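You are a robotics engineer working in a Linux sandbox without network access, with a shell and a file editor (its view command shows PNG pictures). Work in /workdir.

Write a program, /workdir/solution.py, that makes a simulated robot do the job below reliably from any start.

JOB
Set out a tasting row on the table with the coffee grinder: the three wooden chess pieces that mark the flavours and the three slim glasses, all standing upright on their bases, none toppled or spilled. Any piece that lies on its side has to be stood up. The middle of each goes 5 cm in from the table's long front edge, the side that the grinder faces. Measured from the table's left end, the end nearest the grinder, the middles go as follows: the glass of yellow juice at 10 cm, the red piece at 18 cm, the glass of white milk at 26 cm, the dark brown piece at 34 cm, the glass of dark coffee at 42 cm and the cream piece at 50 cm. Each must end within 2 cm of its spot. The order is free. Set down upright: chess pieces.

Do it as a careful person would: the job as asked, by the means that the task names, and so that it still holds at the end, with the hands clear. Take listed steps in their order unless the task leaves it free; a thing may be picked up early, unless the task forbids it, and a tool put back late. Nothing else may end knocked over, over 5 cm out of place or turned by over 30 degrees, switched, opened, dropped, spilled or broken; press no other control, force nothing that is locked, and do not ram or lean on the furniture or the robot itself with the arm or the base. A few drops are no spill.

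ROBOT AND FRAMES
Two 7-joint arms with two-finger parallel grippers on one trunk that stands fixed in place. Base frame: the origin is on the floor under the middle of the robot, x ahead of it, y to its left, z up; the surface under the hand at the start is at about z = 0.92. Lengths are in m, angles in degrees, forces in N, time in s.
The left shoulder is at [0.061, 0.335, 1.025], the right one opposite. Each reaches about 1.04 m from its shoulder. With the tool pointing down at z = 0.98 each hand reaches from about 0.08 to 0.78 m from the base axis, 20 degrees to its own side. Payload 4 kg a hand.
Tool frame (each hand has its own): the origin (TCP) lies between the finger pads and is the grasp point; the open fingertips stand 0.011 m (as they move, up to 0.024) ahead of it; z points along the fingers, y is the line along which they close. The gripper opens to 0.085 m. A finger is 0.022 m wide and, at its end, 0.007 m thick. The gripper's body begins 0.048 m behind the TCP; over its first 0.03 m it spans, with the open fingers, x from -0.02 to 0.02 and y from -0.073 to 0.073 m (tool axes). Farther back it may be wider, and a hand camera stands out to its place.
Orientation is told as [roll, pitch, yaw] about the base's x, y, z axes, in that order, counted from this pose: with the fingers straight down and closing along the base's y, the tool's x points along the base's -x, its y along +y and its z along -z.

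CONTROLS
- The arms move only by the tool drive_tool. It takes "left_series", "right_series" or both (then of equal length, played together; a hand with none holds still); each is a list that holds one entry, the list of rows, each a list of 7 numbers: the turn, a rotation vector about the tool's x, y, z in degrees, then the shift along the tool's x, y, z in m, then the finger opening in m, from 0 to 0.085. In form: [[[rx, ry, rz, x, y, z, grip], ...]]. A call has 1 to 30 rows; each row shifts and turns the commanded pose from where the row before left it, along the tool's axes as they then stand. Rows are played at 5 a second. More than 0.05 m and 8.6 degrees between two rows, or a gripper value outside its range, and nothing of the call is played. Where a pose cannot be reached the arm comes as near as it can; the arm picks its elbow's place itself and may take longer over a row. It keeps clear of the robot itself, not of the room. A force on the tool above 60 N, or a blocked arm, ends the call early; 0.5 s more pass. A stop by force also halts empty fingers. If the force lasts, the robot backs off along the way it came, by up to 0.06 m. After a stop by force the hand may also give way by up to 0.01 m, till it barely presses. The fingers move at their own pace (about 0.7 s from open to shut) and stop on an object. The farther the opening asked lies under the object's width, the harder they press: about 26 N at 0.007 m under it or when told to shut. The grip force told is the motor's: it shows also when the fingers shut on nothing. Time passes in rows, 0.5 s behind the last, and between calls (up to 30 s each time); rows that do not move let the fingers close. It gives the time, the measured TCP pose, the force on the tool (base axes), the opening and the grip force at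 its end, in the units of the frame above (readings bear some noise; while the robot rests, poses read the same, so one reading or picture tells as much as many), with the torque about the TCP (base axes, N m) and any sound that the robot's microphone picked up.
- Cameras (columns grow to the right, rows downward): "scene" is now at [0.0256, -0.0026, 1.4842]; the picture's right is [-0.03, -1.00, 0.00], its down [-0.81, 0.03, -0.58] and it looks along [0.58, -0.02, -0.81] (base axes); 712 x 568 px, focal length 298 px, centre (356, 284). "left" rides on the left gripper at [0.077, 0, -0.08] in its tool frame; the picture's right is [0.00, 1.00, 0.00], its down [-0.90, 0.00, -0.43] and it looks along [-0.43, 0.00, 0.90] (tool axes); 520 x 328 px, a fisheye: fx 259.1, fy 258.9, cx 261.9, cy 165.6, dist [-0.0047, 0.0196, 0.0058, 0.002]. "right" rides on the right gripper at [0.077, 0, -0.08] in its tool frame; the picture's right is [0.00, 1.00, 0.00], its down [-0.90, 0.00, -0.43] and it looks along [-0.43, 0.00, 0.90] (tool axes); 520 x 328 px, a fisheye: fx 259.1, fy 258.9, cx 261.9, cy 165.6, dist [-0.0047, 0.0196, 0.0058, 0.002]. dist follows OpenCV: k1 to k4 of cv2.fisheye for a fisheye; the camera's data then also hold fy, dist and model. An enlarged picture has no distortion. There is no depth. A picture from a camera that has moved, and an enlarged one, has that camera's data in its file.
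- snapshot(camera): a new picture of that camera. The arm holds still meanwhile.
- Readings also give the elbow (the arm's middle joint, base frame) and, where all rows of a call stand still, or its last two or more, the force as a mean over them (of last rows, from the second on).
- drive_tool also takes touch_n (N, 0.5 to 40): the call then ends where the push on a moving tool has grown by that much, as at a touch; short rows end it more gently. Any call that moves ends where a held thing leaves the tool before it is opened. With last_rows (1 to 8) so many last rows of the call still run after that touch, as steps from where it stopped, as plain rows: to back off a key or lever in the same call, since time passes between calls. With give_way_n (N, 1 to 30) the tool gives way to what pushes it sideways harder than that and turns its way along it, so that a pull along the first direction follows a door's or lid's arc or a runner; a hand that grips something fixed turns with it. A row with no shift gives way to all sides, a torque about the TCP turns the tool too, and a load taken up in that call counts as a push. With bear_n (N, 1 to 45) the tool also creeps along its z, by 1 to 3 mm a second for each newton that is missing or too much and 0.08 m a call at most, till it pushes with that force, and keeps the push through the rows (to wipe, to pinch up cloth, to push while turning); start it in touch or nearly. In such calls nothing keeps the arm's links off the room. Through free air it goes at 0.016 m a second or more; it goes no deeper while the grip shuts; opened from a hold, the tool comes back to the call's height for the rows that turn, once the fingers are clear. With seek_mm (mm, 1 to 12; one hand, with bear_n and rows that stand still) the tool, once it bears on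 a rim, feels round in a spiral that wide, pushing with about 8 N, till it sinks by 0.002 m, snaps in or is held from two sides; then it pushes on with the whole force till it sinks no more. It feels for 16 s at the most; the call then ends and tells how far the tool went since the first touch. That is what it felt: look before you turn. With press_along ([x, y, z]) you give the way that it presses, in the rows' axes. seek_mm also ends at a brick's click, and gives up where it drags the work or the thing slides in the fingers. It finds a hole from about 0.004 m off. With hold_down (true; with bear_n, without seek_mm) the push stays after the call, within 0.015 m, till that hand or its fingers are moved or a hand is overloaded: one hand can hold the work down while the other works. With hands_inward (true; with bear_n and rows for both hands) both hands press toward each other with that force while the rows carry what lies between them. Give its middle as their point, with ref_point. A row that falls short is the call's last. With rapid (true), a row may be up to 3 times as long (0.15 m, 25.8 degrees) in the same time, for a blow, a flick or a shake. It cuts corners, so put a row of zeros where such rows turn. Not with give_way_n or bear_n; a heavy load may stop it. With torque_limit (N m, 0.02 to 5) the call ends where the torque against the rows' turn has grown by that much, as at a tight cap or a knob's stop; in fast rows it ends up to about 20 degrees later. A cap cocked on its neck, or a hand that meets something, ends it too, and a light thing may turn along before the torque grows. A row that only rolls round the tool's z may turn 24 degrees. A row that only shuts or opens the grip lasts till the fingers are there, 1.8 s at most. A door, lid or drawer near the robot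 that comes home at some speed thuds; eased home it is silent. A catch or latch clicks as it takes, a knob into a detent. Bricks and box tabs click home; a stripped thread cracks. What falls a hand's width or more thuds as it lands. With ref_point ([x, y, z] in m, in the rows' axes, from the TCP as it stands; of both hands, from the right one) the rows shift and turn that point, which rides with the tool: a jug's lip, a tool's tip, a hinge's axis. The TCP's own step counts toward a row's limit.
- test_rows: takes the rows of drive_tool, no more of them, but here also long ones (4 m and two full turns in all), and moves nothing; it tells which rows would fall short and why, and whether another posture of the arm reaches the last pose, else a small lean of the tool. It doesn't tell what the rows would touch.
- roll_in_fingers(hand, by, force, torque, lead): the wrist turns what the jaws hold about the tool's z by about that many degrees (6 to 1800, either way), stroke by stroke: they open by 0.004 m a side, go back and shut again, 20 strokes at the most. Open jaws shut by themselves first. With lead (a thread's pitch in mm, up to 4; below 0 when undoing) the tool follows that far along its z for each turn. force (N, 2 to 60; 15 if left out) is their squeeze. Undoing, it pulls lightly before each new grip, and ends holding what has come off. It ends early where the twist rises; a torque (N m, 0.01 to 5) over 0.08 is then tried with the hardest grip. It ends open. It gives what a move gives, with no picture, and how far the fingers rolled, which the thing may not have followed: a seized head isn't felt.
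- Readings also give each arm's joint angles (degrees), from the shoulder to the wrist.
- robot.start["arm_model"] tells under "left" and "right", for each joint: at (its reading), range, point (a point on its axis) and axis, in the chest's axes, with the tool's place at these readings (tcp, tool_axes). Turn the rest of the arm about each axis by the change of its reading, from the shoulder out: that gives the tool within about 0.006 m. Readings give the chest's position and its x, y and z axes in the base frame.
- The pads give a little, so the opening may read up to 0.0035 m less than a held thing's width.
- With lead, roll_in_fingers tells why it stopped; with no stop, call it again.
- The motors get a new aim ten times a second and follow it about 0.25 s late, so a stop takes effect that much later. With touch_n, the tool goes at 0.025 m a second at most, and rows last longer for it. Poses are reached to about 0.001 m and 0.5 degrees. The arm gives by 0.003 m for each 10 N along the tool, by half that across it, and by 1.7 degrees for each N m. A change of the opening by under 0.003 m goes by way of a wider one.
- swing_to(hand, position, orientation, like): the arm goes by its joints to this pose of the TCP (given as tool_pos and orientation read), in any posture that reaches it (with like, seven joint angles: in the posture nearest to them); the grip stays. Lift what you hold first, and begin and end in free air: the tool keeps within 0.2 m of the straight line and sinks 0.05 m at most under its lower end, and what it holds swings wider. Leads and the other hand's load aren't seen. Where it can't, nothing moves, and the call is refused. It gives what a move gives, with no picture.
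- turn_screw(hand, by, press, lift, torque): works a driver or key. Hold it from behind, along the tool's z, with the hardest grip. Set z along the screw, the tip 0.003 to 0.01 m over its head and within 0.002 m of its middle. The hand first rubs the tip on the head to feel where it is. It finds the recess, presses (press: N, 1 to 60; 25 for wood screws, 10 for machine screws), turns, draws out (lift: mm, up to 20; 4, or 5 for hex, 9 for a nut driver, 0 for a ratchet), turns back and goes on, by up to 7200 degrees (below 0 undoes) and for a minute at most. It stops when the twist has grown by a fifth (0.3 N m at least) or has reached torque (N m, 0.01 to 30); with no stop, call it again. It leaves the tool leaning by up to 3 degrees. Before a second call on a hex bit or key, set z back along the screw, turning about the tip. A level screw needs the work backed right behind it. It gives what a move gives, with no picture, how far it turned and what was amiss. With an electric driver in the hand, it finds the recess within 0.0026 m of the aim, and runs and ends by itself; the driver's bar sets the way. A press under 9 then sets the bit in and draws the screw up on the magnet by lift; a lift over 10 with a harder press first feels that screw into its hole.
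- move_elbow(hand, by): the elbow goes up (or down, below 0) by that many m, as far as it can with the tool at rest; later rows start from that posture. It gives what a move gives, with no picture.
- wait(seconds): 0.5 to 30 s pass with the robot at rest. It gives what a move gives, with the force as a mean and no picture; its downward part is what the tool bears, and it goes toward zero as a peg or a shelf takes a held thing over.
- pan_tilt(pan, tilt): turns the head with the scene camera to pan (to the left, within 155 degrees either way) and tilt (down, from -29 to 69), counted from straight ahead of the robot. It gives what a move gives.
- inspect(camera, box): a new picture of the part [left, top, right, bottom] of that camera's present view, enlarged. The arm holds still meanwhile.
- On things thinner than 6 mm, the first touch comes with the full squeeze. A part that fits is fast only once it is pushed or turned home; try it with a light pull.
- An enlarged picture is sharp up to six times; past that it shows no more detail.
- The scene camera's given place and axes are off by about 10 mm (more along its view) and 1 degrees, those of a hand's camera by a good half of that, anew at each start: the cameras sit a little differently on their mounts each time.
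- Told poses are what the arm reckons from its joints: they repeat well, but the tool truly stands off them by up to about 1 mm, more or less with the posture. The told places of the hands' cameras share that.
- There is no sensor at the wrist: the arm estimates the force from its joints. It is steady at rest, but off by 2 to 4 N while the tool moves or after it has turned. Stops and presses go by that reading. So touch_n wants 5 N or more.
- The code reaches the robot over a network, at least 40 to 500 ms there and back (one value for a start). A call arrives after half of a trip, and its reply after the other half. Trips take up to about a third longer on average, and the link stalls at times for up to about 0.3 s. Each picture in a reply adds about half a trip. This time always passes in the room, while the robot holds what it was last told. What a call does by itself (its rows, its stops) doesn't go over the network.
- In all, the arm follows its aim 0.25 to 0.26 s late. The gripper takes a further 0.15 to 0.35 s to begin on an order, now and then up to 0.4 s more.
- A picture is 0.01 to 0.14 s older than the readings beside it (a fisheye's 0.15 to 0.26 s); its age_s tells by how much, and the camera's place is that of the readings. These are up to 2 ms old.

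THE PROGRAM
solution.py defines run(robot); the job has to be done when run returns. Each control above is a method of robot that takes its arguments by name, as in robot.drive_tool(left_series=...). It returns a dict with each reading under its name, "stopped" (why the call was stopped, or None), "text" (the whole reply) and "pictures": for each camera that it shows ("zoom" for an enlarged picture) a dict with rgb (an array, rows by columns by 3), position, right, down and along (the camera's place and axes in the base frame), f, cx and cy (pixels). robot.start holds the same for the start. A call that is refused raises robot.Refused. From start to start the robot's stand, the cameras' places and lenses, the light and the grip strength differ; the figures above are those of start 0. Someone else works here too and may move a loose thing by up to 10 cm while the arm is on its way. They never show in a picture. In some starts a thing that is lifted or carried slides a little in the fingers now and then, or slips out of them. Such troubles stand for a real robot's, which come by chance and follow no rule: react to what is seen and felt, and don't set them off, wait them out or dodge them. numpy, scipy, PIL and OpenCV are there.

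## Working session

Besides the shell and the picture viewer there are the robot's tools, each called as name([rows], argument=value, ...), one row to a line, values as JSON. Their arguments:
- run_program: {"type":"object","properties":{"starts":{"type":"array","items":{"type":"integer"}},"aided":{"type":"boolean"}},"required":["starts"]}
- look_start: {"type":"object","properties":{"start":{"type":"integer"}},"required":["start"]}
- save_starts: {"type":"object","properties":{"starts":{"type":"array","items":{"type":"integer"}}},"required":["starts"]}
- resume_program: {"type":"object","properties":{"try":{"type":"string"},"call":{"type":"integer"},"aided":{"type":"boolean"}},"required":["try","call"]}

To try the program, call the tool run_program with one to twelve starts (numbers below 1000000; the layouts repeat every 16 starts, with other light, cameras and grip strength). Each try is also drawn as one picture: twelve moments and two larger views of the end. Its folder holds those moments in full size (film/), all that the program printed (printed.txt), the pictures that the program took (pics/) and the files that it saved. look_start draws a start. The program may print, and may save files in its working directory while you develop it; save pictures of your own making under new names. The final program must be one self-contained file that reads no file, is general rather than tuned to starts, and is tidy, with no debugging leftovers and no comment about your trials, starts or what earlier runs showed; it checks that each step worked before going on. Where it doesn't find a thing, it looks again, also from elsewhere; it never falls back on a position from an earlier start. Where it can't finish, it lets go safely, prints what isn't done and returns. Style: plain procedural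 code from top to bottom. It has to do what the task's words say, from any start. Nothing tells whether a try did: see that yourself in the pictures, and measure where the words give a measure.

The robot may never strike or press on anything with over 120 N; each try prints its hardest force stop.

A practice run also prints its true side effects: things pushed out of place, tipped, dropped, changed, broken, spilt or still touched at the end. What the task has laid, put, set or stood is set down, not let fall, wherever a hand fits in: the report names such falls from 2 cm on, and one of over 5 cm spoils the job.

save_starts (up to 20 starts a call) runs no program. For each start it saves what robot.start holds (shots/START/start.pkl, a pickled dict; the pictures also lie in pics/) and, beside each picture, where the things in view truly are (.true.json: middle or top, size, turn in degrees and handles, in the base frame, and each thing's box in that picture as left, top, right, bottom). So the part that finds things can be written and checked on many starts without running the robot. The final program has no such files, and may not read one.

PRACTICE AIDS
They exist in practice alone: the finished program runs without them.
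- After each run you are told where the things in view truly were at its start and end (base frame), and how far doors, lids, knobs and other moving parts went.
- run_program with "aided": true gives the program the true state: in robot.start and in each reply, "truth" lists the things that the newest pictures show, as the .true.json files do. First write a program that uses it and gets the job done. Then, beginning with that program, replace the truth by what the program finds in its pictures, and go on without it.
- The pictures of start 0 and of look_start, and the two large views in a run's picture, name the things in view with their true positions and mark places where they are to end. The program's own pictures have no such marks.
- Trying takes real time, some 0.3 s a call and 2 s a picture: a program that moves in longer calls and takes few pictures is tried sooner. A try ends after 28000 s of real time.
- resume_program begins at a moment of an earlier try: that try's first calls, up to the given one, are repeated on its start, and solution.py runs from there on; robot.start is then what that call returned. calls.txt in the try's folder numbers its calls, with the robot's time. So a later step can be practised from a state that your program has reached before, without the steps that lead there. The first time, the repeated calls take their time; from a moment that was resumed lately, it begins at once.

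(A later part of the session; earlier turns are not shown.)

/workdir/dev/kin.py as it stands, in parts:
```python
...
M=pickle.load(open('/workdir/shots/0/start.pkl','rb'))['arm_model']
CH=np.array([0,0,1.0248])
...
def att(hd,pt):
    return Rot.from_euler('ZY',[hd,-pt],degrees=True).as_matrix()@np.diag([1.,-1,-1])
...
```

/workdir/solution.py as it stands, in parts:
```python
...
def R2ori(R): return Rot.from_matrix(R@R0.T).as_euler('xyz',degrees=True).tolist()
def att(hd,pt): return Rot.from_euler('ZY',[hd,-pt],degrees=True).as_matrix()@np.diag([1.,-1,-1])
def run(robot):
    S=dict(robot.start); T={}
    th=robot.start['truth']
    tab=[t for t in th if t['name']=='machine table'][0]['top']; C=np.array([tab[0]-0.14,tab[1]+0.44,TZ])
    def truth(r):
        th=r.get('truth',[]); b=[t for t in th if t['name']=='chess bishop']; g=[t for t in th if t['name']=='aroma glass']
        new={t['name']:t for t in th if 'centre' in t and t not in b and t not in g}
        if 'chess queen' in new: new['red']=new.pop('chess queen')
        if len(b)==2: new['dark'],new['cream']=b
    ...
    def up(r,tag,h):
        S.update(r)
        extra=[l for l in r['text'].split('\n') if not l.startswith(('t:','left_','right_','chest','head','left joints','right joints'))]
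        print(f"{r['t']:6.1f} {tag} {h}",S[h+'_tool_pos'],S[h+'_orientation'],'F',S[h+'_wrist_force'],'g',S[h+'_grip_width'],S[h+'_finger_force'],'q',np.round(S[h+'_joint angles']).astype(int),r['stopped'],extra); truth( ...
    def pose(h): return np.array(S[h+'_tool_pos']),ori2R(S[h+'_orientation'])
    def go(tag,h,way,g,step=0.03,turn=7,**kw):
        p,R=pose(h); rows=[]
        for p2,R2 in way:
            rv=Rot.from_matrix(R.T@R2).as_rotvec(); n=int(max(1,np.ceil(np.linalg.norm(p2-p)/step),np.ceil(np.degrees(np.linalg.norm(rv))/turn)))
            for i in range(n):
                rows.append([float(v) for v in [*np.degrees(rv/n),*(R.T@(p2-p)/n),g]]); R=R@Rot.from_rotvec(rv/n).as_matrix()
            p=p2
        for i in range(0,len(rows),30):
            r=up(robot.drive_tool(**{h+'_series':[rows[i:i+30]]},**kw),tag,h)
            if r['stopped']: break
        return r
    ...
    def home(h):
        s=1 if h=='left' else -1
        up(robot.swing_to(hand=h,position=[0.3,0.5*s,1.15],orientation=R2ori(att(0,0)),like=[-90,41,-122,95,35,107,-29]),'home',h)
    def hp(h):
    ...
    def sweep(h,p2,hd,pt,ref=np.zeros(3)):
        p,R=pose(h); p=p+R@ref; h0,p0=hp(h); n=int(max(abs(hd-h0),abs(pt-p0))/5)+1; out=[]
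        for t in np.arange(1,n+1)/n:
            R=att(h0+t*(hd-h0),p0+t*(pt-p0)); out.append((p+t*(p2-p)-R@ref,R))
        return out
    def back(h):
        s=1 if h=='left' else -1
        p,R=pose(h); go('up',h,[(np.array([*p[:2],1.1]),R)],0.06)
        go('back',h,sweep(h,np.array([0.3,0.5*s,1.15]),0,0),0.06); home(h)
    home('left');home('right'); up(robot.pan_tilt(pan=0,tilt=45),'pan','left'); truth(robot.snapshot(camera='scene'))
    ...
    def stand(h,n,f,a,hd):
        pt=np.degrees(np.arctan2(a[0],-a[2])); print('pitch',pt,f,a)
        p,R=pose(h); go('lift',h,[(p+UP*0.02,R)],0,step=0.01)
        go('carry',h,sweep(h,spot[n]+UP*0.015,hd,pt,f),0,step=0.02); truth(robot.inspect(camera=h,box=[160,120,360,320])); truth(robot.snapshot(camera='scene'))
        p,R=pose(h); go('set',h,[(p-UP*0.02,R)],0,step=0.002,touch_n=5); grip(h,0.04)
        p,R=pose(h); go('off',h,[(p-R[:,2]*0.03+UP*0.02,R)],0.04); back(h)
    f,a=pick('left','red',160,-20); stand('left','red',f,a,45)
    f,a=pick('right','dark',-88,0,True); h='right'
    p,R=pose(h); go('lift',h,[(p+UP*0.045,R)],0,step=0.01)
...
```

View /workdir/dev/a.png

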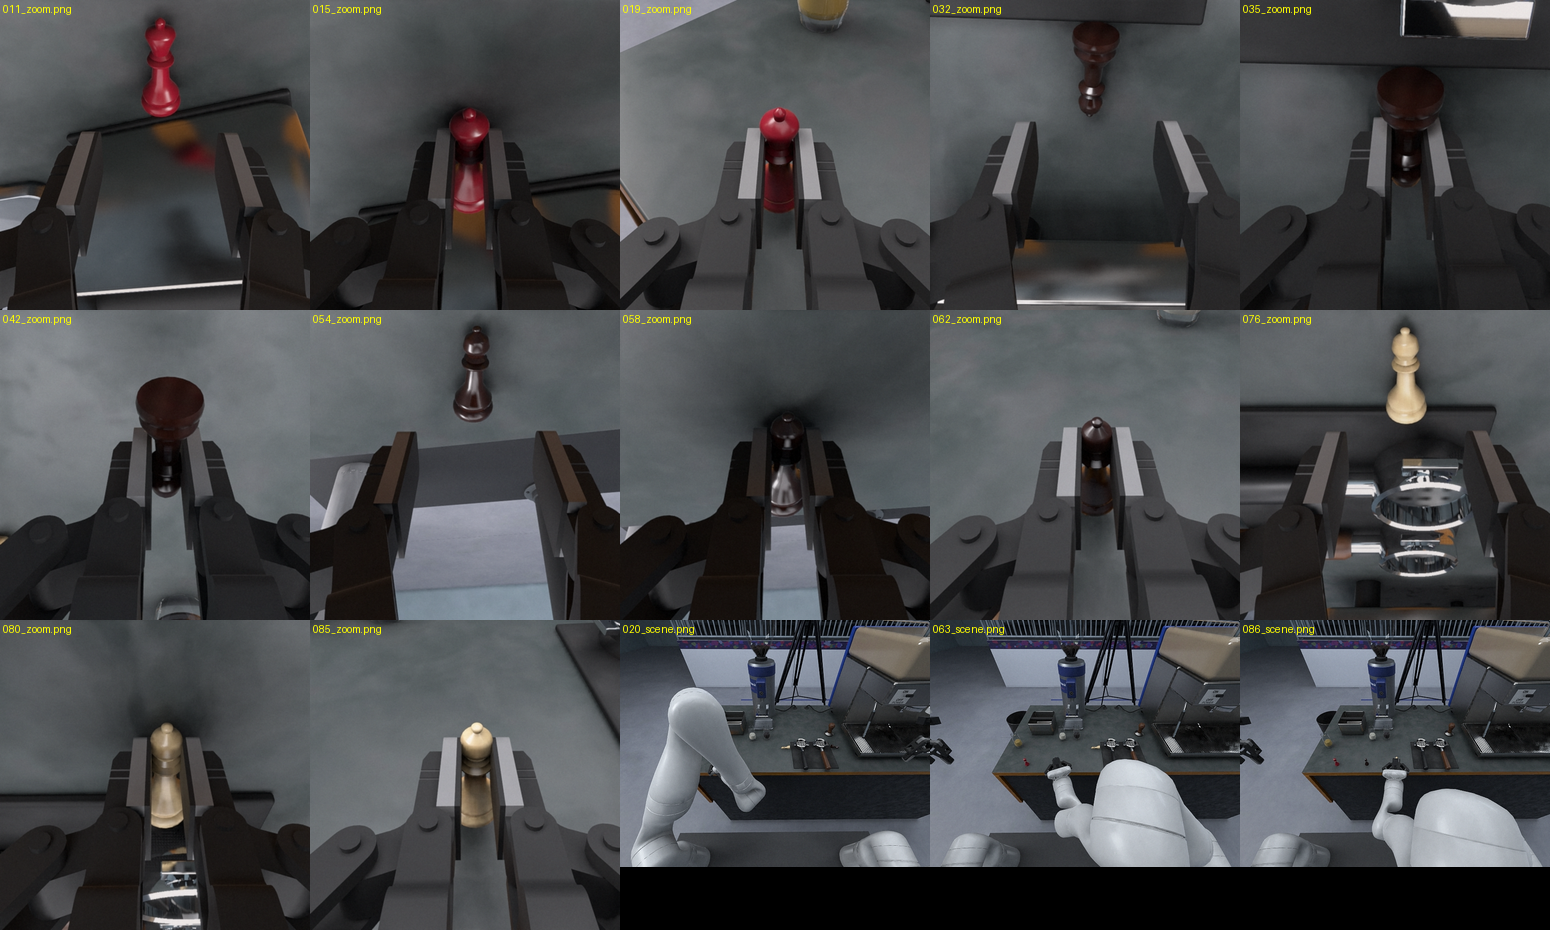

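```bash
cd /workdir; cat > dev/trk.py <<'EOF'
import re,sys; sys.path.insert(0,'dev')
from kin import *
np.set_printoptions(precision=0,suppress=True,linewidth=200)
R0=np.diag([-1.,1,-1])
def ori2R(o): return Rot.from_euler('xyz',o,degrees=True).as_matrix()@R0
def fkj(h,q):
    m=M[h];R=np.eye(3);t=np.zeros(3);pts=[];ax=[]
    for i in range(7):
        p=np.array(m['point'][i]);a=np.array(m['axis'][i]);a/=np.linalg.norm(a)
        pts.append(R@p+t+CH);ax.append(R@a)
        Ri=Rot.from_rotvec(a*np.radians(q[i]-m['at'][i])).as_matrix()
        t=t+R@(p-Ri@p);R=R@Ri
    P=R@np.array(m['tcp'])+t+CH;pts=np.array(pts);ax=np.array(ax)
    return P,R@np.array(m['tool_axes']).T,np.vstack([np.cross(ax,P-pts).T,ax.T])
def hp(R): return np.degrees(np.arctan2(R[0,1],-R[1,1])),np.degrees(np.arctan2(R[2,0],-R[2,2]))
last={}
for l in open('runs/003_start0/printed.txt'):
    m=re.match(r'\s*[\d.]+ (\w+) (left|right) (\[.*?\]) (\[.*?\]) .* q \[(.*?)\]',l)
    if not m: continue
    tag,h=m[1],m[2];p=np.array(eval(m[3]));R=ori2R(eval(m[4]));q=np.array(m[5].split(),float)
    if h in last and tag in('over','carry','back','up','near'):
        p0,Ra,q0=last[h];a=np.array(hp(Ra));b=np.array(hp(R));qq=q0.copy()
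        for t in np.linspace(0,1,80):
          for k in range(2):
            P,B,J=fkj(h,qq);e=np.r_[p0+t*(p-p0)-P,Rot.from_matrix(att(*(a+t*(b-a)))@B.T).as_rotvec()]
            qq+=np.degrees(J.T@np.linalg.solve(J@J.T+1e-5*np.eye(6),e))
        print(tag,h,q,qq-q)
    last[h]=(p,R,q)
EOF
python3 dev/trk.py
```

```text
over left [ -35.   26.  -48.   77.   11.   68. -155.] [-2.  1. -4.  0.  3.  1. -2.]
over left [ -24.   25.  -38.   78.   12.   63. -172.] [-3.  1. -4. -1.  3.  0. -2.]
near left [ -16.   25.  -23.   89.    5.   48. -167.] [ -8.   3. -13.  -0.  10.   1.  -7.]
carry left [  44.   38.  -18.  136.   76.   87. -175.] [-1.  0. -2. -0.  0.  2. -0.]
up left [  62.   15.   -2.  128.   66.   89. -144.] [-0. -0.  0. -0.  0. -0. -1.]
back left [ 80. -40.  57.  91.  35. 110. -17.] [ 3. -3. -2.  0.  2.  2. -4.]
over right [-38.  50. -88.  65.  52. 104.  61.] [  2.   9. -18.   0.  14.  11.  -8.]
near right [-41.  54. -86.  77.  55.  94.  56.] [ 0.  0. -0. -0. -0.  1. -0.]
carry right [-44.  48. -91.  95.  48.  87.  40.] [-0.  0. -0.  0.  0.  0. -0.]
carry right [ 13.  60. -87.  64.  62. 100.  86.] [ 0.  0.  1.  0. -0. -0. -0.]
carry right [ 17.  61. -86.  59.  63. 101.  91.] [ 0.  0. -0.  0.  0.  0.  0.]
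up right [ 26.  52. -78.  39.  56. 112. 103.] [-1.  2. -7. -0.  6.  2. -2.]
back right [-111.   16. -110.   91.   16.   94.   22.] [ 7.  5. -0.  0.  4.  2. -7.]
back right [-117.   16. -103.   88.   16.   95.   16.] [-0.  1. -0.  0.  0. -0. -0.]
over right [ 31.  52. -22.  24.   1. 118. -55.] [ -5.   5. -38.  -2.  31.   2.  -9.]
near right [ 30.  54. -21.  35.   1. 104. -54.] [ 0. -0. -1.  0.  1.  1. -0.]
carry right [  89.   41.   15.  120.  115.   58. -167.] [-1.  0. -1.  0.  0.  1.  1.]
up right [  93.   22.   14.  117.  101.   56. -140.] [ 0.  0.  1.  0. -0. -0.  0.]
back right [ 81. -42.  49.  97.  34. 106. -26.] [ 8. -5. -4.  0.  4.  6. -9.]
back right [ 78. -38.  59.  92.  33. 107. -14.] [ 5. -5. -4. -0.  4.  5. -7.]
over right [ 32.  52. -28.  26.  39. 118.  52.] [ -5.   7. -44.  -1.  37.   9.  -7.]
near right [ 28.  51. -29.  44.  36. 104.  44.] [-0. -0. -1.  1.  0. -0. -1.]
carry right [107.  27.  67. 134. -24. -14. -12.] [  6.   9.  13.   1.  49.   0. -52.]
carry right [ 97.  40.  23. 126. -92. -60.  17.] [ 32.  43.  69.   1.  39.  74. -48.]
up right [ 102.   21.   22.  120. -102.  -70.   43.] [ 0. -0.  0. -0. -0. -0.  0.]
back right [  86.  -46.   51.   92. -141. -116.  153.] [ 13. -10. -10.  -1.   4. -12. -17.]
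```

```bash
cd /workdir; python3 - <<'EOF'
s=open('solution.py').read()
s=s.replace("""        up(robot.swing_to(hand=h,position=[0.3,0.5*s,1.15],orientation=R2ori(att(0,0)),like=[-90,41,-122,95,35,107,-29]),'home',h)""",
"""        try: up(robot.swing_to(hand=h,position=HOME[h],orientation=R2ori(att(0,0)),like=[-47,11,0,80,0,90,47] if h=='left' else [15,10,0,80,0,90,-15]),'home',h)
        except robot.Refused as e: print('refused',e)""")
s=s.replace("np.array([0.3,0.5*s,1.15])","np.array(HOME[h])").replace("def run(robot):","HOME={'left':[0.33,0.62,1.13],'right':[0.43,-0.22,1.13]}\ndef run(robot):")
s=s.replace("""go('off',h,[(p-R[:,2]*0.03+UP*0.02,R)],0.04); back(h)""","""go('off',h,[(p-R[:,2]*0.03+UP*0.02,R)],0.04)
        if n=='cream': go('up',h,[(p+UP*0.1,R)],0.04); go('un',h,sweep(h,p+[0.06,0.03,0.12],38,45),0.04)
        back(h)""")
s=s.replace("""        p,R=pose(h); rows=[]""","""        p,R=pose(h); rows=[]
        if g==0 and S[h+'_grip_width']<0.005: raise Lost(h)""").replace("def run(robot):","""class Lost(Exception): pass
def run(robot):
    try: main(robot)
    except Lost as e:
        h=e.args[0]; print('LOST')
        for i in range(3):
            r=robot.snapshot(camera=h); print([(t['centre'],t['yaw'],t['tilt']) for t in r['truth'] if 'chess' in t['name'] or 'glass' in t['name']]); robot.wait(seconds=1.5)
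def main(robot):""")
s=s.replace("if not l.startswith((","if not l.startswith(('stopped',")
open('solution.py','w').write(s)
EOF
cp solution.py dev/proto.py
```

```text
(no output)
```

run_program(starts=[1,2,3,4,5,6], aided=true)

```text
start 1: the program ran to its end; ended at 146 s after 70 calls; force stops 0; side effects: none; picture: runs/004_start1/film.png
truly, at the start (base frame, m): chess queen middle [0.627, 0.242, 0.928], turned -110.0 degrees; machine table top [0.53, 0.0, 0.92], turned -90.0 degrees; chess bishop middle [0.558, -0.416, 0.931], turned 2.0 degrees; chess bishop middle [0.556, -0.116, 0.928], turned -180.0 degrees; aroma glass middle [0.58, 0.35, 0.969], turned -90.0 degrees; aroma glass middle [0.64, 0.09, 0.969], turned -90.0 degrees; aroma glass middle [0.65, 0.0, 0.969], turned -90.0 degrees; black-handled portafilter middle [0.5, -0.21, 0.941], turned -90.0 degrees; tamping mat middle [0.51, -0.27, 0.923], turned -90.0 degrees; wood-handled portafilter middle [0.5, -0.325, 0.941], turned -90.0 degrees; knock box middle [0.75, 0.23, 0.967], turned -90.0 degrees; grind key middle [0.797, 0.03, 1.155], slid to -0.0 (shut 0.0, open 0.002)
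truly, at the end (base frame, m): chess queen middle [0.438, 0.26, 0.947], turned 158.0 degrees; machine table top [0.53, 0.0, 0.92], turned -90.0 degrees; chess bishop middle [0.439, 0.101, 0.945], turned 87.0 degrees; chess bishop middle [0.483, -0.064, 0.929], turned -73.0 degrees; aroma glass middle [0.58, 0.35, 0.969], turned -90.0 degrees; aroma glass middle [0.64, 0.09, 0.969], turned -90.0 degrees; aroma glass middle [0.65, 0.0, 0.969], turned -90.0 degrees; black-handled portafilter middle [0.5, -0.21, 0.941], turned -90.0 degrees; tamping mat middle [0.51, -0.27, 0.923], turned -90.0 degrees; wood-handled portafilter middle [0.5, -0.325, 0.941], turned -90.0 degrees; grinder catch tray middle [0.792, 0.03, 0.927], turned -90.0 degrees; grind key middle [0.797, 0.03, 1.155], slid to -0.0 (shut 0.0, open 0.002); grinder power switch middle [0.775, 0.03, 1.208], turned to 50.0 degrees (shut 0.0, open 50.0); knock box middle [0.75, 0.23, 0.967], turned -90.0 degrees
truly, parts that move: grind key slides from 0 (shut) to 2 (open) mm: -0 at the start, -0 to -0 on the way, -0 at the end; grinder power switch turns from 0 (shut) to 50 (open) degrees: 50 at the start, 50 to 50 on the way, 50 at the end
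far along as the tool got []
      * dark [0.439, 0.101, 0.945] 87.0 0
 112.4 grip right [0.4207, 0.0945, 0.9567] [0.5, 75.0, -159.6] F [-0.8, 0.3, -0.8] g 0.04 0.0 q [  84   40   11  129  121   63 -174] None []
 113.5 off right [0.3926, 0.0838, 0.9846] [0.3, 75.0, -159.7] F [-0.3, -0.2, -1.0] g 0.04 0.1 q [  89   35   11  132  116   63 -170] None []
 114.9 up right [0.3925, 0.0834, 1.1001] [0.1, 74.9, -159.9] F [-0.7, -0.3, -2.6] g 0.06 0.1 q [  91   17   13  125  104   56 -143] None []
 118.5 back right [0.43, -0.2199, 1.1304] [-0.6, 0.5, -179.7] F [-1.3, 1.2, -0.9] g 0.06 0.0 q [54 11 48 82 -9 90 -6] None []
 121.6 home right [0.4303, -0.2201, 1.1297] [0.1, 0.0, 179.8] F [-0.3, -0.5, -1.2] g 0.06 0.1 q [ 17  10   0  80   0  90 -16] None []
 126.0 over right [0.5553, -0.1017, 1.0781] [-0.1, -20.0, -89.8] F [-1.1, 0.9, -0.1] g 0.0452 0.0 q [ 30  43 -12  41  25 108  56] None []
 127.2 near right [0.556, -0.1025, 0.9992] [0.0, -20.0, -89.9] F [0.8, 0.1, 0.0] g 0.0452 0.1 q [ 29  44 -12  55  24  95  51] None []
 130.0 down right [0.5564, -0.1028, 0.9475] [0.0, -20.0, -89.9] F [1.0, 2.1, -0.4] g 0.0452 0.0 q [ 28  45 -12  61  24  88  48] None []
 131.4 grip right [0.5565, -0.1028, 0.9481] [0.0, -20.0, -89.9] F [0.6, 1.9, -1.0] g 0.0124 20.5 q [ 28  45 -12  61  24  88  48] None []
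      * cream [0.556, -0.116, 0.929] 179.0 94
pitch 75.00000757684063 [-0.0297 -0.0006  0.0299] [ 0.9659  0.0017 -0.2588]
 132.8 lift right [0.556, -0.1024, 0.9685] [0.0, -19.9, -89.9] F [-0.9, 1.7, -1.2] g 0.0124 20.8 q [ 28  44 -12  59  24  90  50] None []
      * cream [0.556, -0.116, 0.949] 179.0 94
 139.1 carry right [0.4193, -0.06, 0.9718] [-0.4, 75.2, 174.4] F [-1.0, 0.0, -0.4] g 0.0 13.3 q [ 95  38  22 134 -86 -61   8] stopped in row 20 (right hand): the held thing left the tool; the commanded pose is now the measured one []
      * cream [0.483, -0.064, 0.929] -73.0 95
LOST
[([0.438, 0.26, 0.947], 158.0, 0), ([0.439, 0.101, 0.945], 87.0, 0), ([0.483, -0.064, 0.929], -73.0, 95), ([0.58, 0.35, 0.969], -90.0, 0), ([0.64, 0.09, 0.969], -90.0, 0), ([0.65, 0.0, 0.969], -90.0, 0)]
[([0.438, 0.26, 0.947], 158.0, 0), ([0.439, 0.101, 0.945], 87.0, 0), ([0.483, -0.064, 0.929], -73.0, 95), ([0.58, 0.35, 0.969], -90.0, 0), ([0.64, 0.09, 0.969], -90.0, 0), ([0.65, 0.0, 0.969], -90.0, 0)]
[([0.438, 0.26, 0.947], 158.0, 0), ([0.439, 0.101, 0.945], 87.0, 0), ([0.483, -0.064, 0.929], -73.0, 95), ([0.58, 0.35, 0.969], -90.0, 0), ([0.64, 0.09, 0.969], -90.0, 0), ([0.65, 0.0, 0.969], -90.0, 0)]

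start 2: the program ran to its end; ended at 228 s after 112 calls; force stops 0; side effects: none; picture: runs/004_start2/film.png
truly, at the start (base frame, m): chess queen middle [0.677, 0.242, 0.928], turned -110.0 degrees; machine table top [0.58, 0.0, 0.92], turned -90.0 degrees; chess bishop middle [0.608, -0.416, 0.931], turned 2.0 degrees; chess bishop middle [0.606, -0.116, 0.928], turned -180.0 degrees; aroma glass middle [0.63, 0.35, 0.969], turned -90.0 degrees; aroma glass middle [0.69, 0.09, 0.969], turned -90.0 degrees; aroma glass middle [0.7, 0.0, 0.969], turned -90.0 degrees; black-handled portafilter middle [0.55, -0.21, 0.941], turned -90.0 degrees; tamping mat middle [0.56, -0.27, 0.923], turned -90.0 degrees; wood-handled portafilter middle [0.55, -0.325, 0.941], turned -90.0 degrees
truly, at the end (base frame, m): chess queen middle [0.489, 0.259, 0.947], turned 157.0 degrees; machine table top [0.58, 0.0, 0.92], turned -90.0 degrees; chess bishop middle [0.49, 0.099, 0.945], turned 89.0 degrees; chess bishop middle [0.49, -0.06, 0.945], turned 108.0 degrees; aroma glass middle [0.489, 0.34, 0.969], turned -90.0 degrees; aroma glass middle [0.49, 0.18, 0.969], turned -91.0 degrees; aroma glass middle [0.491, 0.02, 0.969], turned -90.0 degrees; black-handled portafilter middle [0.55, -0.21, 0.941], turned -90.0 degrees; wood-handled portafilter middle [0.55, -0.325, 0.941], turned -90.0 degrees; tamping mat middle [0.56, -0.27, 0.923], turned -90.0 degrees; espresso machine power switch middle [0.547, -0.56, 1.281], turned to 50.0 degrees (shut 0.0, open 50.0); coffee tamper middle [0.74, -0.42, 0.962], turned -90.0 degrees
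truly, parts that move: espresso machine power switch turns from 0 (shut) to 50 (open) degrees: 50 at the start, 50 to 50 on the way, 50 at the end; grind key slides from 0 (shut) to 2 (open) mm: -0 at the start, -0 to -0 on the way, -0 at the end
69] -91.0 0
 196.2 grip left [0.4905, 0.1797, 0.9861] [0.0, 20.0, 159.7] F [0.0, -0.4, 1.5] g 0.0657 0.0 q [  1  12 -21 109   7  39  -6] None []
      * milk [0.49, 0.18, 0.969] -91.0 0
 197.3 off left [0.4644, 0.1891, 1.0616] [0.0, 20.1, 159.8] F [2.5, 0.2, 0.1] g 0.0657 0.1 q [ -2   4 -22 104   2  53   0] None []
 198.3 up left [0.4644, 0.19, 1.0999] [0.0, 20.2, 159.7] F [1.3, 0.1, 0.4] g 0.0605 0.0 q [ -2   2 -21  98   0  60   1] None []
 202.9 back left [0.3296, 0.62, 1.1293] [0.1, -0.1, -179.8] F [0.2, -0.2, 2.6] g 0.0605 0.1 q [-36  11  15  79  -3  90  50] None []
 204.2 home left [0.3303, 0.6203, 1.1305] [0.0, -0.1, -179.8] F [0.5, -0.7, 1.1] g 0.0605 0.0 q [-44  11   4  78  -1  91  48] None []
 207.7 over right [0.6736, -0.0156, 1.0709] [0.1, 20.1, -149.9] F [-1.9, 0.9, 5.0] g 0.0747 0.1 q [23 40 -8 48  5 72  1] None []
 209.8 down right [0.6994, 0.0005, 0.9856] [0.0, 20.2, -149.9] F [-2.6, 1.7, 4.8] g 0.0747 0.1 q [24 46 -7 52  5 62  0] None []
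 211.9 grip right [0.6993, 0.0004, 0.9861] [0.0, 20.2, -149.9] F [-2.4, 0.9, 5.0] g 0.0368 38.0 q [24 46 -8 52  5 62  0] None []
 213.0 lift right [0.7001, 0.0003, 0.9977] [-0.3, 19.6, -150.0] F [-3.4, 2.5, 3.9] g 0.0368 37.5 q [24 46 -8 49  5 66  1] None []
      * coffee [0.7, 0.0, 0.98] -90.0 1
 217.2 carry right [0.4903, 0.0209, 0.9973] [0.0, 20.1, -150.0] F [-2.8, 1.0, 4.4] g 0.0368 37.8 q [ 37  23  -6  91   9  47 -17] None []
      * coffee [0.491, 0.021, 0.98] -90.0 0
 219.8 set right [0.4904, 0.0207, 0.9862] [0.0, 20.1, -150.0] F [0.8, 0.5, -2.0] g 0.0368 37.1 q [ 37  24  -6  92  10  45 -18] stopped in row 9 (right hand): the force on the tool changed by as much as was asked; the commanded pose now lies on the row's line, as far along as the tool got []
      * coffee [0.491, 0.021, 0.969] -90.0 0
 221.1 grip right [0.4904, 0.0207, 0.9861] [0.0, 20.1, -150.0] F [0.6, 1.0, -2.3] g 0.0647 0.0 q [ 37  24  -6  92  10  45 -18] None []
      * coffee [0.491, 0.02, 0.969] -90.0 0
 222.3 off right [0.4663, 0.0076, 1.0621] [0.0, 20.2, -150.0] F [2.2, 0.2, -1.6] g 0.0647 0.0 q [ 36  17  -7  87   8  57 -16] None []
 223.8 up right [0.4658, 0.0069, 1.0994] [0.4, 20.1, -150.3] F [0.2, 0.9, -2.4] g 0.0601 0.2 q [ 37  16  -7  82   8  63 -16] None []
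 226.8 back right [0.4315, -0.2195, 1.1294] [-0.3, 0.1, -179.7] F [0.0, 2.7, 0.6] g 0.0601 0.0 q [ 19  10   3  80  -1  90 -15] None []
 227.8 home right [0.4295, -0.2193, 1.1305] [-0.2, 0.0, 179.8] F [0.9, 1.7, 0.9] g 0.0601 0.0 q [ 16  10  -1  80   0  90 -17] None []

start 3: the program ran to its end; ended at 238 s after 112 calls; force stops 0; side effects: none; picture: runs/004_start3/film.png
truly, at the start (base frame, m): chess queen middle [0.627, 0.292, 0.928], turned -110.0 degrees; machine table top [0.53, 0.05, 0.92], turned -90.0 degrees; chess bishop middle [0.558, -0.366, 0.931], turned 2.0 degrees; chess bishop middle [0.556, -0.066, 0.928], turned -180.0 degrees; aroma glass middle [0.58, 0.4, 0.969], turned -90.0 degrees; aroma glass middle [0.64, 0.14, 0.969], turned -90.0 degrees; aroma glass middle [0.65, 0.05, 0.969], turned -90.0 degrees; black-handled portafilter middle [0.5, -0.16, 0.941], turned -90.0 degrees; tamping mat middle [0.51, -0.22, 0.923], turned -90.0 degrees; wood-handled portafilter middle [0.5, -0.275, 0.941], turned -90.0 degrees; knock box middle [0.75, 0.28, 0.967], turned -90.0 degrees; grinder power switch middle [0.776, 0.08, 1.208], turned to 50.0 degrees (shut 0.0, open 50.0); grind key middle [0.797, 0.08, 1.155], slid to -0.0 (shut 0.0, open 0.002)
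truly, at the end (base frame, m): chess queen middle [0.44, 0.31, 0.947], turned 157.0 degrees; machine table top [0.53, 0.05, 0.92], turned -90.0 degrees; chess bishop middle [0.439, 0.15, 0.945], turned 87.0 degrees; chess bishop middle [0.439, -0.01, 0.945], turned 109.0 degrees; aroma glass middle [0.439, 0.39, 0.969], turned -90.0 degrees; aroma glass middle [0.441, 0.23, 0.969], turned -90.0 degrees; aroma glass middle [0.44, 0.07, 0.969], turned -89.0 degrees; wood-handled portafilter middle [0.5, -0.275, 0.941], turned -90.0 degrees; black-handled portafilter middle [0.5, -0.16, 0.941], turned -90.0 degrees; tamping mat middle [0.51, -0.22, 0.923], turned -90.0 degrees; coffee tamper middle [0.69, -0.37, 0.962], turned -90.0 degrees
truly, parts that move: grinder power switch turns from 0 (shut) to 50 (open) degrees: 50 at the start, 50 to 50 on the way, 50 at the end; grind key slides from 0 (shut) to 2 (open) mm: -0 at the start, -0 to -0 on the way, -0 at the end
    * milk [0.441, 0.229, 0.969] -90.0 1
 207.7 grip left [0.4404, 0.2293, 0.9858] [-0.2, 19.8, 160.2] F [-0.6, -0.6, 2.6] g 0.0657 0.1 q [ -8   4 -22 118   0  38   6] None []
      * milk [0.441, 0.23, 0.969] -90.0 0
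 208.9 off left [0.4149, 0.2384, 1.0612] [-0.2, 19.9, 160.2] F [1.0, 0.5, 1.0] g 0.0657 0.0 q [-10  -5 -20 112  -6  54  12] None []
 210.4 up left [0.4154, 0.2384, 1.0997] [-0.2, 19.9, 160.2] F [0.9, -0.2, 2.8] g 0.0609 0.1 q [-10  -6 -19 106  -6  61  12] None []
 214.2 back left [0.3295, 0.6205, 1.1313] [0.2, -0.2, 179.7] F [-0.6, -0.3, 3.6] g 0.0609 0.0 q [-35  11  16  78  -3  91  51] None []
 215.6 home left [0.3297, 0.6202, 1.1298] [0.0, -0.2, 179.7] F [0.3, -0.3, 2.2] g 0.0609 0.0 q [-44  11   4  78  -1  90  48] None []
 218.8 over right [0.6233, 0.0348, 1.0703] [0.1, 20.2, -149.8] F [-0.5, -1.8, -1.4] g 0.0747 0.1 q [29 37 -9 54  8 70 -7] None []
 220.8 down right [0.6503, 0.0497, 0.9858] [0.0, 20.0, -150.4] F [-0.2, -0.5, 0.1] g 0.0747 0.2 q [29 43 -8 57  9 60 -8] None []
 222.2 grip right [0.6502, 0.0497, 0.9863] [0.0, 20.0, -150.4] F [-0.1, -1.0, -0.8] g 0.0369 28.8 q [29 43 -8 57  9 60 -8] None []
 223.3 lift right [0.6505, 0.0504, 0.9985] [-0.1, 20.0, -149.9] F [1.0, -1.4, -2.2] g 0.0369 28.9 q [29 43 -9 55  8 62 -7] None []
      * coffee [0.65, 0.05, 0.981] -89.0 0
 227.5 carry right [0.4392, 0.0696, 0.9981] [0.0, 20.1, -149.8] F [0.9, -1.0, -1.2] g 0.0369 28.6 q [ 45  23  -7  91  13  49 -28] None []
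      * coffee [0.44, 0.07, 0.981] -89.0 0
 230.0 set right [0.4399, 0.0699, 0.9864] [0.0, 20.0, -149.9] F [-0.7, 0.2, -0.4] g 0.0369 28.9 q [ 45  24  -7  92  14  47 -29] stopped in row 9 (right hand): the force on the tool changed by as much as was asked; the commanded pose now lies on the row's line, as far along as the tool got []
      * coffee [0.44, 0.07, 0.969] -89.0 0
 231.4 grip right [0.4399, 0.0699, 0.9865] [0.0, 20.0, -149.9] F [-0.3, 0.6, -0.7] g 0.0648 0.1 q [ 45  24  -7  92  14  47 -29] None []
 232.6 off right [0.4159, 0.0557, 1.0617] [0.0, 20.1, -149.9] F [-0.7, -0.4, 0.0] g 0.0648 0.0 q [ 45  17  -8  87  12  58 -27] None []
 233.6 up right [0.417, 0.0565, 1.1007] [-0.1, 20.1, -149.9] F [-1.3, -0.8, -1.7] g 0.06 0.0 q [ 45  16  -9  81  11  65 -26] None []
 237.0 back right [0.4285, -0.221, 1.13] [-0.1, -0.3, 179.8] F [-1.3, -0.7, 1.1] g 0.06 0.1 q [ 20  10   5  80  -1  90 -16] None []
 238.2 home right [0.4301, -0.2198, 1.1294] [0.0, -0.3, 179.8] F [-1.5, -0.8, 1.2] g 0.06 0.1 q [ 17  10   1  80   0  90 -16] None []

start 4: the program ran to its end; ended at 231 s after 112 calls; force stops 0; side effects: none; picture: runs/004_start4/film.png
truly, at the start (base frame, m): chess queen middle [0.627, 0.242, 0.928], turned -110.0 degrees; machine table top [0.53, 0.0, 0.92], turned -90.0 degrees; chess bishop middle [0.558, -0.416, 0.931], turned 2.0 degrees; chess bishop middle [0.556, -0.116, 0.928], turned -180.0 degrees; aroma glass middle [0.58, 0.35, 0.969], turned -90.0 degrees; aroma glass middle [0.64, 0.09, 0.969], turned -90.0 degrees; aroma glass middle [0.65, 0.0, 0.969], turned -90.0 degrees; black-handled portafilter middle [0.5, -0.21, 0.941], turned -90.0 degrees; tamping mat middle [0.51, -0.27, 0.923], turned -90.0 degrees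; wood-handled portafilter middle [0.5, -0.325, 0.941], turned -90.0 degrees; grinder power switch middle [0.775, 0.03, 1.208], turned to 50.0 degrees (shut 0.0, open 50.0); grind key middle [0.797, 0.03, 1.155], slid to -0.0 (shut 0.0, open 0.002)
truly, at the end (base frame, m): chess queen middle [0.44, 0.258, 0.947], turned 157.0 degrees; machine table top [0.53, 0.0, 0.92], turned -90.0 degrees; chess bishop middle [0.439, 0.099, 0.945], turned 91.0 degrees; chess bishop middle [0.439, -0.06, 0.945], turned 108.0 degrees; aroma glass middle [0.44, 0.339, 0.969], turned -90.0 degrees; aroma glass middle [0.441, 0.181, 0.969], turned -91.0 degrees; aroma glass middle [0.439, 0.021, 0.969], turned -90.0 degrees; black-handled portafilter middle [0.5, -0.21, 0.941], turned -90.0 degrees; tamping mat middle [0.51, -0.27, 0.923], turned -90.0 degrees; wood-handled portafilter middle [0.5, -0.325, 0.941], turned -90.0 degrees; coffee tamper middle [0.69, -0.42, 0.962], turned -90.0 degrees; grinder power switch middle [0.775, 0.03, 1.208], turned to 50.0 degrees (shut 0.0, open 50.0); grind key middle [0.797, 0.03, 1.155], slid to -0.0 (shut 0.0, open 0.002)
truly, parts that move: grinder power switch turns from 0 (shut) to 50 (open) degrees: 50 at the start, 50 to 50 on the way, 50 at the end; grind key slides from 0 (shut) to 2 (open) mm: -0 at the start, -0 to -0 on the way, -0 at the end
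, 0.18, 0.969] -91.0 0
 201.2 grip left [0.4411, 0.1811, 0.987] [-0.1, 20.1, 159.8] F [-0.7, -1.2, 1.0] g 0.0655 0.0 q [  0   6 -24 116   6  38  -7] None []
      * milk [0.441, 0.181, 0.969] -91.0 0
 202.4 off left [0.4149, 0.1905, 1.0628] [-0.1, 20.3, 159.8] F [-2.0, -0.9, 1.6] g 0.0655 0.1 q [ -2  -3 -22 110  -1  53   0] None []
 203.3 up left [0.4149, 0.1905, 1.0997] [-0.1, 20.3, 159.8] F [0.8, -1.1, -0.3] g 0.0607 0.0 q [ -2  -5 -22 104  -2  60   1] None []
 206.9 back left [0.3294, 0.6205, 1.1308] [0.1, -0.1, -179.9] F [-1.2, 1.5, 0.3] g 0.0607 0.0 q [-32  11  19  79  -4  91  51] None []
 208.4 home left [0.3297, 0.62, 1.1297] [-0.2, -0.1, -180.0] F [-0.8, 1.1, 0.4] g 0.0607 0.1 q [-44  11   4  79  -1  90  48] None []
 211.8 over right [0.6236, -0.0148, 1.0712] [-0.1, 19.9, -150.0] F [-1.9, -0.7, -0.7] g 0.0752 0.0 q [24 33 -9 60  5 67 -2] None []
 213.9 down right [0.6505, -0.0008, 0.9857] [0.1, 20.2, -150.0] F [-0.3, -1.0, -1.0] g 0.0752 0.1 q [25 39 -8 65  6 56 -3] None []
 215.5 grip right [0.6501, -0.0008, 0.9858] [0.2, 20.3, -149.9] F [-0.8, -1.3, -0.3] g 0.0367 20.7 q [25 39 -8 65  6 56 -3] None []
 216.8 lift right [0.6507, -0.0006, 0.998] [-0.2, 19.8, -150.0] F [-1.6, -1.8, -1.7] g 0.0367 21.2 q [25 39 -8 63  6 59 -2] None []
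      * coffee [0.651, 0.0, 0.981] -90.0 1
 220.9 carry right [0.4393, 0.0209, 0.9978] [-0.1, 19.8, -149.9] F [-0.7, 0.3, -1.1] g 0.0367 20.9 q [ 40  18  -8  97  11  46 -23] None []
      * coffee [0.439, 0.021, 0.981] -90.0 0
 223.2 set right [0.4395, 0.0207, 0.9859] [-0.1, 19.8, -149.9] F [-1.1, -0.2, 1.9] g 0.0367 21.2 q [ 40  19  -7  98  11  44 -24] stopped in row 9 (right hand): the force on the tool changed by as much as was asked; the commanded pose now lies on the row's line, as far along as the tool got []
      * coffee [0.439, 0.021, 0.969] -90.0 0
 224.4 grip right [0.4395, 0.0207, 0.9859] [-0.1, 19.8, -149.9] F [-0.9, 0.0, 1.8] g 0.0653 0.1 q [ 40  19  -7  98  11  44 -24] None []
 225.5 off right [0.4157, 0.0077, 1.0615] [-0.1, 19.9, -149.9] F [-0.1, -0.6, -0.9] g 0.0653 0.2 q [ 40  12  -9  94   9  56 -22] None []
 227.0 up right [0.4157, 0.0074, 1.0995] [-0.2, 19.9, -150.4] F [0.1, 0.2, -1.3] g 0.06 0.0 q [ 40  11  -9  88   9  62 -21] None []
 230.0 back right [0.4308, -0.2198, 1.1308] [-0.2, 0.3, -179.6] F [-1.9, 0.7, -0.3] g 0.06 0.0 q [ 20  10   4  80  -1  90 -15] None []
 231.0 home right [0.43, -0.2205, 1.1298] [-0.1, -0.2, 179.9] F [-1.9, 0.2, -0.2] g 0.06 0.1 q [ 16  10   0  80   0  90 -16] None []

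start 5: the program ran to its end; ended at 114 s after 54 calls; force stops 0; side effects: none; picture: runs/004_start5/film.png
truly, at the start (base frame, m): chess queen middle [0.677, 0.242, 0.928], turned -110.0 degrees; machine table top [0.58, 0.0, 0.92], turned -90.0 degrees; chess bishop middle [0.608, -0.416, 0.931], turned 2.0 degrees; chess bishop middle [0.606, -0.116, 0.928], turned -180.0 degrees; aroma glass middle [0.63, 0.35, 0.969], turned -90.0 degrees; aroma glass middle [0.69, 0.09, 0.969], turned -90.0 degrees; aroma glass middle [0.7, 0.0, 0.969], turned -90.0 degrees; black-handled portafilter middle [0.55, -0.21, 0.941], turned -90.0 degrees; tamping mat middle [0.56, -0.27, 0.923], turned -90.0 degrees; wood-handled portafilter middle [0.55, -0.325, 0.941], turned -90.0 degrees; knock box middle [0.8, 0.23, 0.967], turned -90.0 degrees
truly, at the end (base frame, m): chess queen middle [0.487, 0.259, 0.947], turned 159.0 degrees; machine table top [0.58, 0.0, 0.92], turned -90.0 degrees; chess bishop middle [0.535, 0.096, 0.929], turned -91.0 degrees; chess bishop middle [0.606, -0.116, 0.928], turned -180.0 degrees; aroma glass middle [0.63, 0.35, 0.969], turned -90.0 degrees; aroma glass middle [0.69, 0.09, 0.969], turned -90.0 degrees; aroma glass middle [0.7, 0.0, 0.969], turned -90.0 degrees; black-handled portafilter middle [0.55, -0.21, 0.941], turned -90.0 degrees; knock box middle [0.8, 0.23, 0.967], turned -90.0 degrees; tamping mat middle [0.56, -0.27, 0.923], turned -90.0 degrees; grinder catch tray middle [0.842, 0.03, 0.927], turned -90.0 degrees; grind key middle [0.847, 0.03, 1.155], slid to -0.0 (shut 0.0, open 0.002); grinder power switch middle [0.825, 0.03, 1.208], turned to 50.0 degrees (shut 0.0, open 50.0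); wood-handled portafilter middle [0.55, -0.325, 0.941], turned -90.0 degrees
truly, parts that move: espresso machine power switch turns from 0 (shut) to 50 (open) degrees: 50 at the start, 50 to 50 on the way, 50 at the end; grind key slides from 0 (shut) to 2 (open) mm: -0 at the start, -0 to -0 on the way, -0 at the end; grinder power switch turns from 0 (shut) to 50 (open) degrees: 50 at the start, 50 to 50 on the way, 50 at the end
.0 q [ 23  44 -30  64  21  76 119] None []
      * dark [0.518, 0.019, 0.928] 82.0 95
  83.0 up right [0.5223, 0.0192, 1.0997] [0.4, 0.0, -10.4] F [0.9, 0.0, 0.1] g 0.0599 0.1 q [ 27  42 -30  38  20 102 124] None []
  89.7 back right [0.4409, -0.1919, 1.1268] [0.2, 0.1, -160.1] F [1.2, 0.7, 1.2] g 0.0599 0.0 q [18 12 -2 78  1 90  0] None []
  91.2 back right [0.4301, -0.2196, 1.1314] [0.1, 0.2, 179.9] F [1.4, 0.5, 1.3] g 0.0599 0.1 q [ 17  10   1  80   0  90 -16] None []
  92.1 home right [0.4301, -0.2195, 1.1302] [0.2, 0.2, -179.9] F [1.1, 0.0, 1.7] g 0.0599 0.1 q [ 17  10   1  80   0  90 -16] None []
  94.6 over right [0.5151, -0.0187, 1.0864] [-0.6, -17.0, 173.2] F [0.2, -1.5, 0.9] g 0.0448 0.1 q [ 26  49 -13  26  -2 118 -43] None ['right hand out of reach, approached as far as the arm can: row 9 (row 9: joint 6 at its end (1 is at the shoulder); short by 0.014 m and 1.0 degrees)']
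  96.3 near right [0.532, 0.0167, 0.998] [0.0, -20.1, 172.1] F [2.3, -0.7, 1.7] g 0.0448 0.1 q [ 27  58 -12  26  -4 112 -44] None []
  99.1 down right [0.5316, 0.0161, 0.9483] [0.0, -20.0, 172.0] F [-1.4, 0.0, 0.5] g 0.0448 0.1 q [ 26  57 -12  36  -3 102 -43] None []
 100.6 grip right [0.5315, 0.0162, 0.9488] [0.0, -20.0, 172.0] F [-1.4, 0.1, 0.4] g 0.0126 31.7 q [ 26  57 -12  36  -3 102 -43] None []
      * dark [0.517, 0.019, 0.929] 82.0 95
pitch 75.0 [-0.03   -0.0009  0.0307] [ 0.9659  0.     -0.2588]
 102.1 lift right [0.5313, 0.017, 0.9686] [0.0, -20.0, 172.1] F [-1.5, -0.5, -1.2] g 0.0126 31.5 q [ 27  57 -12  33  -4 106 -43] None []
      * dark [0.517, 0.019, 0.948] 82.0 95
 106.0 carry right [0.4881, 0.0774, 0.9808] [0.3, 49.1, -167.9] F [-2.5, 0.2, -1.4] g 0.0 25.5 q [  78   27   24  108   67   26 -105] stopped in row 16 (right hand): the held thing left the tool; the commanded pose is now the measured one []
      * dark [0.535, 0.096, 0.929] -91.0 95
LOST
[([0.487, 0.259, 0.947], 159.0, 0), ([0.535, 0.096, 0.929], -91.0, 95), ([0.606, -0.116, 0.928], -180.0, 95), ([0.63, 0.35, 0.969], -90.0, 0), ([0.69, 0.09, 0.969], -90.0, 0), ([0.7, 0.0, 0.969], -90.0, 0)]
[([0.487, 0.259, 0.947], 159.0, 0), ([0.535, 0.096, 0.929], -91.0, 95), ([0.606, -0.116, 0.928], -180.0, 95), ([0.63, 0.35, 0.969], -90.0, 0), ([0.69, 0.09, 0.969], -90.0, 0), ([0.7, 0.0, 0.969], -90.0, 0)]
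[([0.487, 0.259, 0.947], 159.0, 0), ([0.535, 0.096, 0.929], -91.0, 95), ([0.606, -0.116, 0.928], -180.0, 95), ([0.63, 0.35, 0.969], -90.0, 0), ([0.69, 0.09, 0.969], -90.0, 0), ([0.7, 0.0, 0.969], -90.0, 0)]

start 6: the program ran to its end; ended at 257 s after 112 calls; force stops 0; side effects: none; picture: runs/004_start6/film.png
truly, at the start (base frame, m): chess queen middle [0.627, 0.292, 0.928], turned -110.0 degrees; machine table top [0.53, 0.05, 0.92], turned -90.0 degrees; chess bishop middle [0.558, -0.366, 0.931], turned 2.0 degrees; chess bishop middle [0.556, -0.066, 0.928], turned -180.0 degrees; aroma glass middle [0.58, 0.4, 0.969], turned -90.0 degrees; aroma glass middle [0.64, 0.14, 0.969], turned -90.0 degrees; aroma glass middle [0.65, 0.05, 0.969], turned -90.0 degrees; black-handled portafilter middle [0.5, -0.16, 0.941], turned -90.0 degrees; tamping mat middle [0.51, -0.22, 0.923], turned -90.0 degrees; wood-handled portafilter middle [0.5, -0.275, 0.941], turned -90.0 degrees; grinder power switch middle [0.776, 0.08, 1.208], turned to 50.0 degrees (shut 0.0, open 50.0)
truly, at the end (base frame, m): chess queen middle [0.44, 0.309, 0.947], turned 160.0 degrees; machine table top [0.53, 0.05, 0.92], turned -90.0 degrees; chess bishop middle [0.441, 0.15, 0.945], turned 90.0 degrees; chess bishop middle [0.441, -0.012, 0.945], turned 103.0 degrees; aroma glass middle [0.441, 0.39, 0.969], turned -90.0 degrees; aroma glass middle [0.44, 0.23, 0.969], turned -91.0 degrees; aroma glass middle [0.441, 0.072, 0.969], turned -90.0 degrees; wood-handled portafilter middle [0.5, -0.275, 0.941], turned -90.0 degrees; black-handled portafilter middle [0.5, -0.16, 0.941], turned -90.0 degrees; tamping mat middle [0.51, -0.22, 0.923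], turned -90.0 degrees; espresso machine power switch middle [0.497, -0.51, 1.281], turned to 50.0 degrees (shut 0.0, open 50.0); coffee tamper middle [0.69, -0.37, 0.962], turned -90.0 degrees
truly, parts that move: grinder power switch turns from 0 (shut) to 50 (open) degrees: 50 at the start, 50 to 50 on the way, 50 at the end; espresso machine power switch turns from 0 (shut) to 50 (open) degrees: 50 at the start, 50 to 50 on the way, 50 at the end; grind key slides from 0 (shut) to 2 (open) mm: -0 at the start, -0 to -0 on the way, -0 at the end
23, 0.969] -90.0 0
 223.5 grip left [0.4401, 0.2301, 0.9863] [0.0, 19.8, 159.8] F [-1.5, 1.5, 1.5] g 0.0657 0.0 q [ -9   4 -22 118  -1  38   8] None []
      * milk [0.44, 0.23, 0.969] -91.0 0
 224.9 off left [0.4151, 0.2405, 1.0623] [0.0, 20.0, 159.8] F [0.8, 1.3, 0.6] g 0.0657 0.1 q [-11  -5 -20 112  -7  54  14] None []
 226.1 up left [0.4145, 0.2404, 1.0994] [0.0, 19.9, 159.8] F [-0.7, 1.9, -1.1] g 0.0604 0.1 q [-11  -7 -19 106  -7  61  14] None []
 229.8 back left [0.3304, 0.6205, 1.1282] [0.3, -0.3, -179.9] F [0.7, 0.6, 0.2] g 0.0604 0.1 q [-36  12  15  79  -3  91  50] None []
 231.2 home left [0.3297, 0.6197, 1.1302] [0.1, 0.0, -180.0] F [-0.2, 1.6, -1.8] g 0.0604 0.1 q [-46  11   1  78   0  90  48] None []
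 234.6 over right [0.624, 0.0349, 1.0707] [0.0, 20.0, -150.2] F [2.8, -0.2, -3.4] g 0.0749 0.0 q [ 28  37 -12  53  10  70  -8] None []
 236.9 down right [0.6495, 0.0496, 0.9862] [-0.1, 20.1, -149.8] F [0.9, -2.1, -2.9] g 0.0752 0.0 q [ 28  44 -11  57  11  60  -8] None []
 238.4 grip right [0.65, 0.0493, 0.9859] [0.0, 20.0, -149.8] F [0.9, -1.5, -3.1] g 0.037 33.7 q [ 28  44 -11  57  11  60  -8] None []
 240.2 lift right [0.6499, 0.0497, 0.9984] [-0.1, 20.0, -149.8] F [2.0, -1.7, -5.7] g 0.037 34.3 q [ 28  43 -11  55  10  62  -8] None []
      * coffee [0.65, 0.05, 0.982] -90.0 0
 244.5 carry right [0.4395, 0.0706, 0.9962] [0.1, 20.0, -150.2] F [3.1, -0.3, -3.4] g 0.037 34.0 q [ 44  23  -9  90  15  49 -30] None []
      * coffee [0.44, 0.071, 0.979] -90.0 0
 247.1 set right [0.4403, 0.0713, 0.9863] [0.0, 20.1, -150.2] F [-2.3, 0.7, -0.1] g 0.037 33.9 q [ 44  24  -9  91  15  47 -30] stopped in row 9 (right hand): the force on the tool changed by as much as was asked; the commanded pose now lies on the row's line, as far along as the tool got []
      * coffee [0.441, 0.072, 0.969] -90.0 0
 249.1 grip right [0.4403, 0.0713, 0.9862] [0.0, 20.0, -150.2] F [-2.1, 0.7, -0.5] g 0.0647 0.0 q [ 44  24  -9  91  15  47 -30] None []
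 250.6 off right [0.4157, 0.0573, 1.0616] [0.0, 20.1, -150.2] F [-0.7, 0.7, -1.8] g 0.0647 0.0 q [ 44  17 -11  87  13  58 -29] None []
 252.3 up right [0.4161, 0.0572, 1.0999] [0.0, 20.1, -150.2] F [-2.3, 0.6, -1.5] g 0.0601 0.1 q [ 44  16 -11  81  12  65 -27] None []
 255.5 back right [0.4299, -0.2196, 1.1306] [0.0, 0.1, 179.8] F [-1.8, 2.1, 0.8] g 0.0601 0.0 q [ 19  10   3  80   0  90 -16] None []
 256.6 home right [0.4299, -0.2196, 1.1303] [0.0, 0.1, 180.0] F [-2.8, 0.9, 0.7] g 0.0601 0.0 q [ 19  10   3  80   0  90 -16] None []
```

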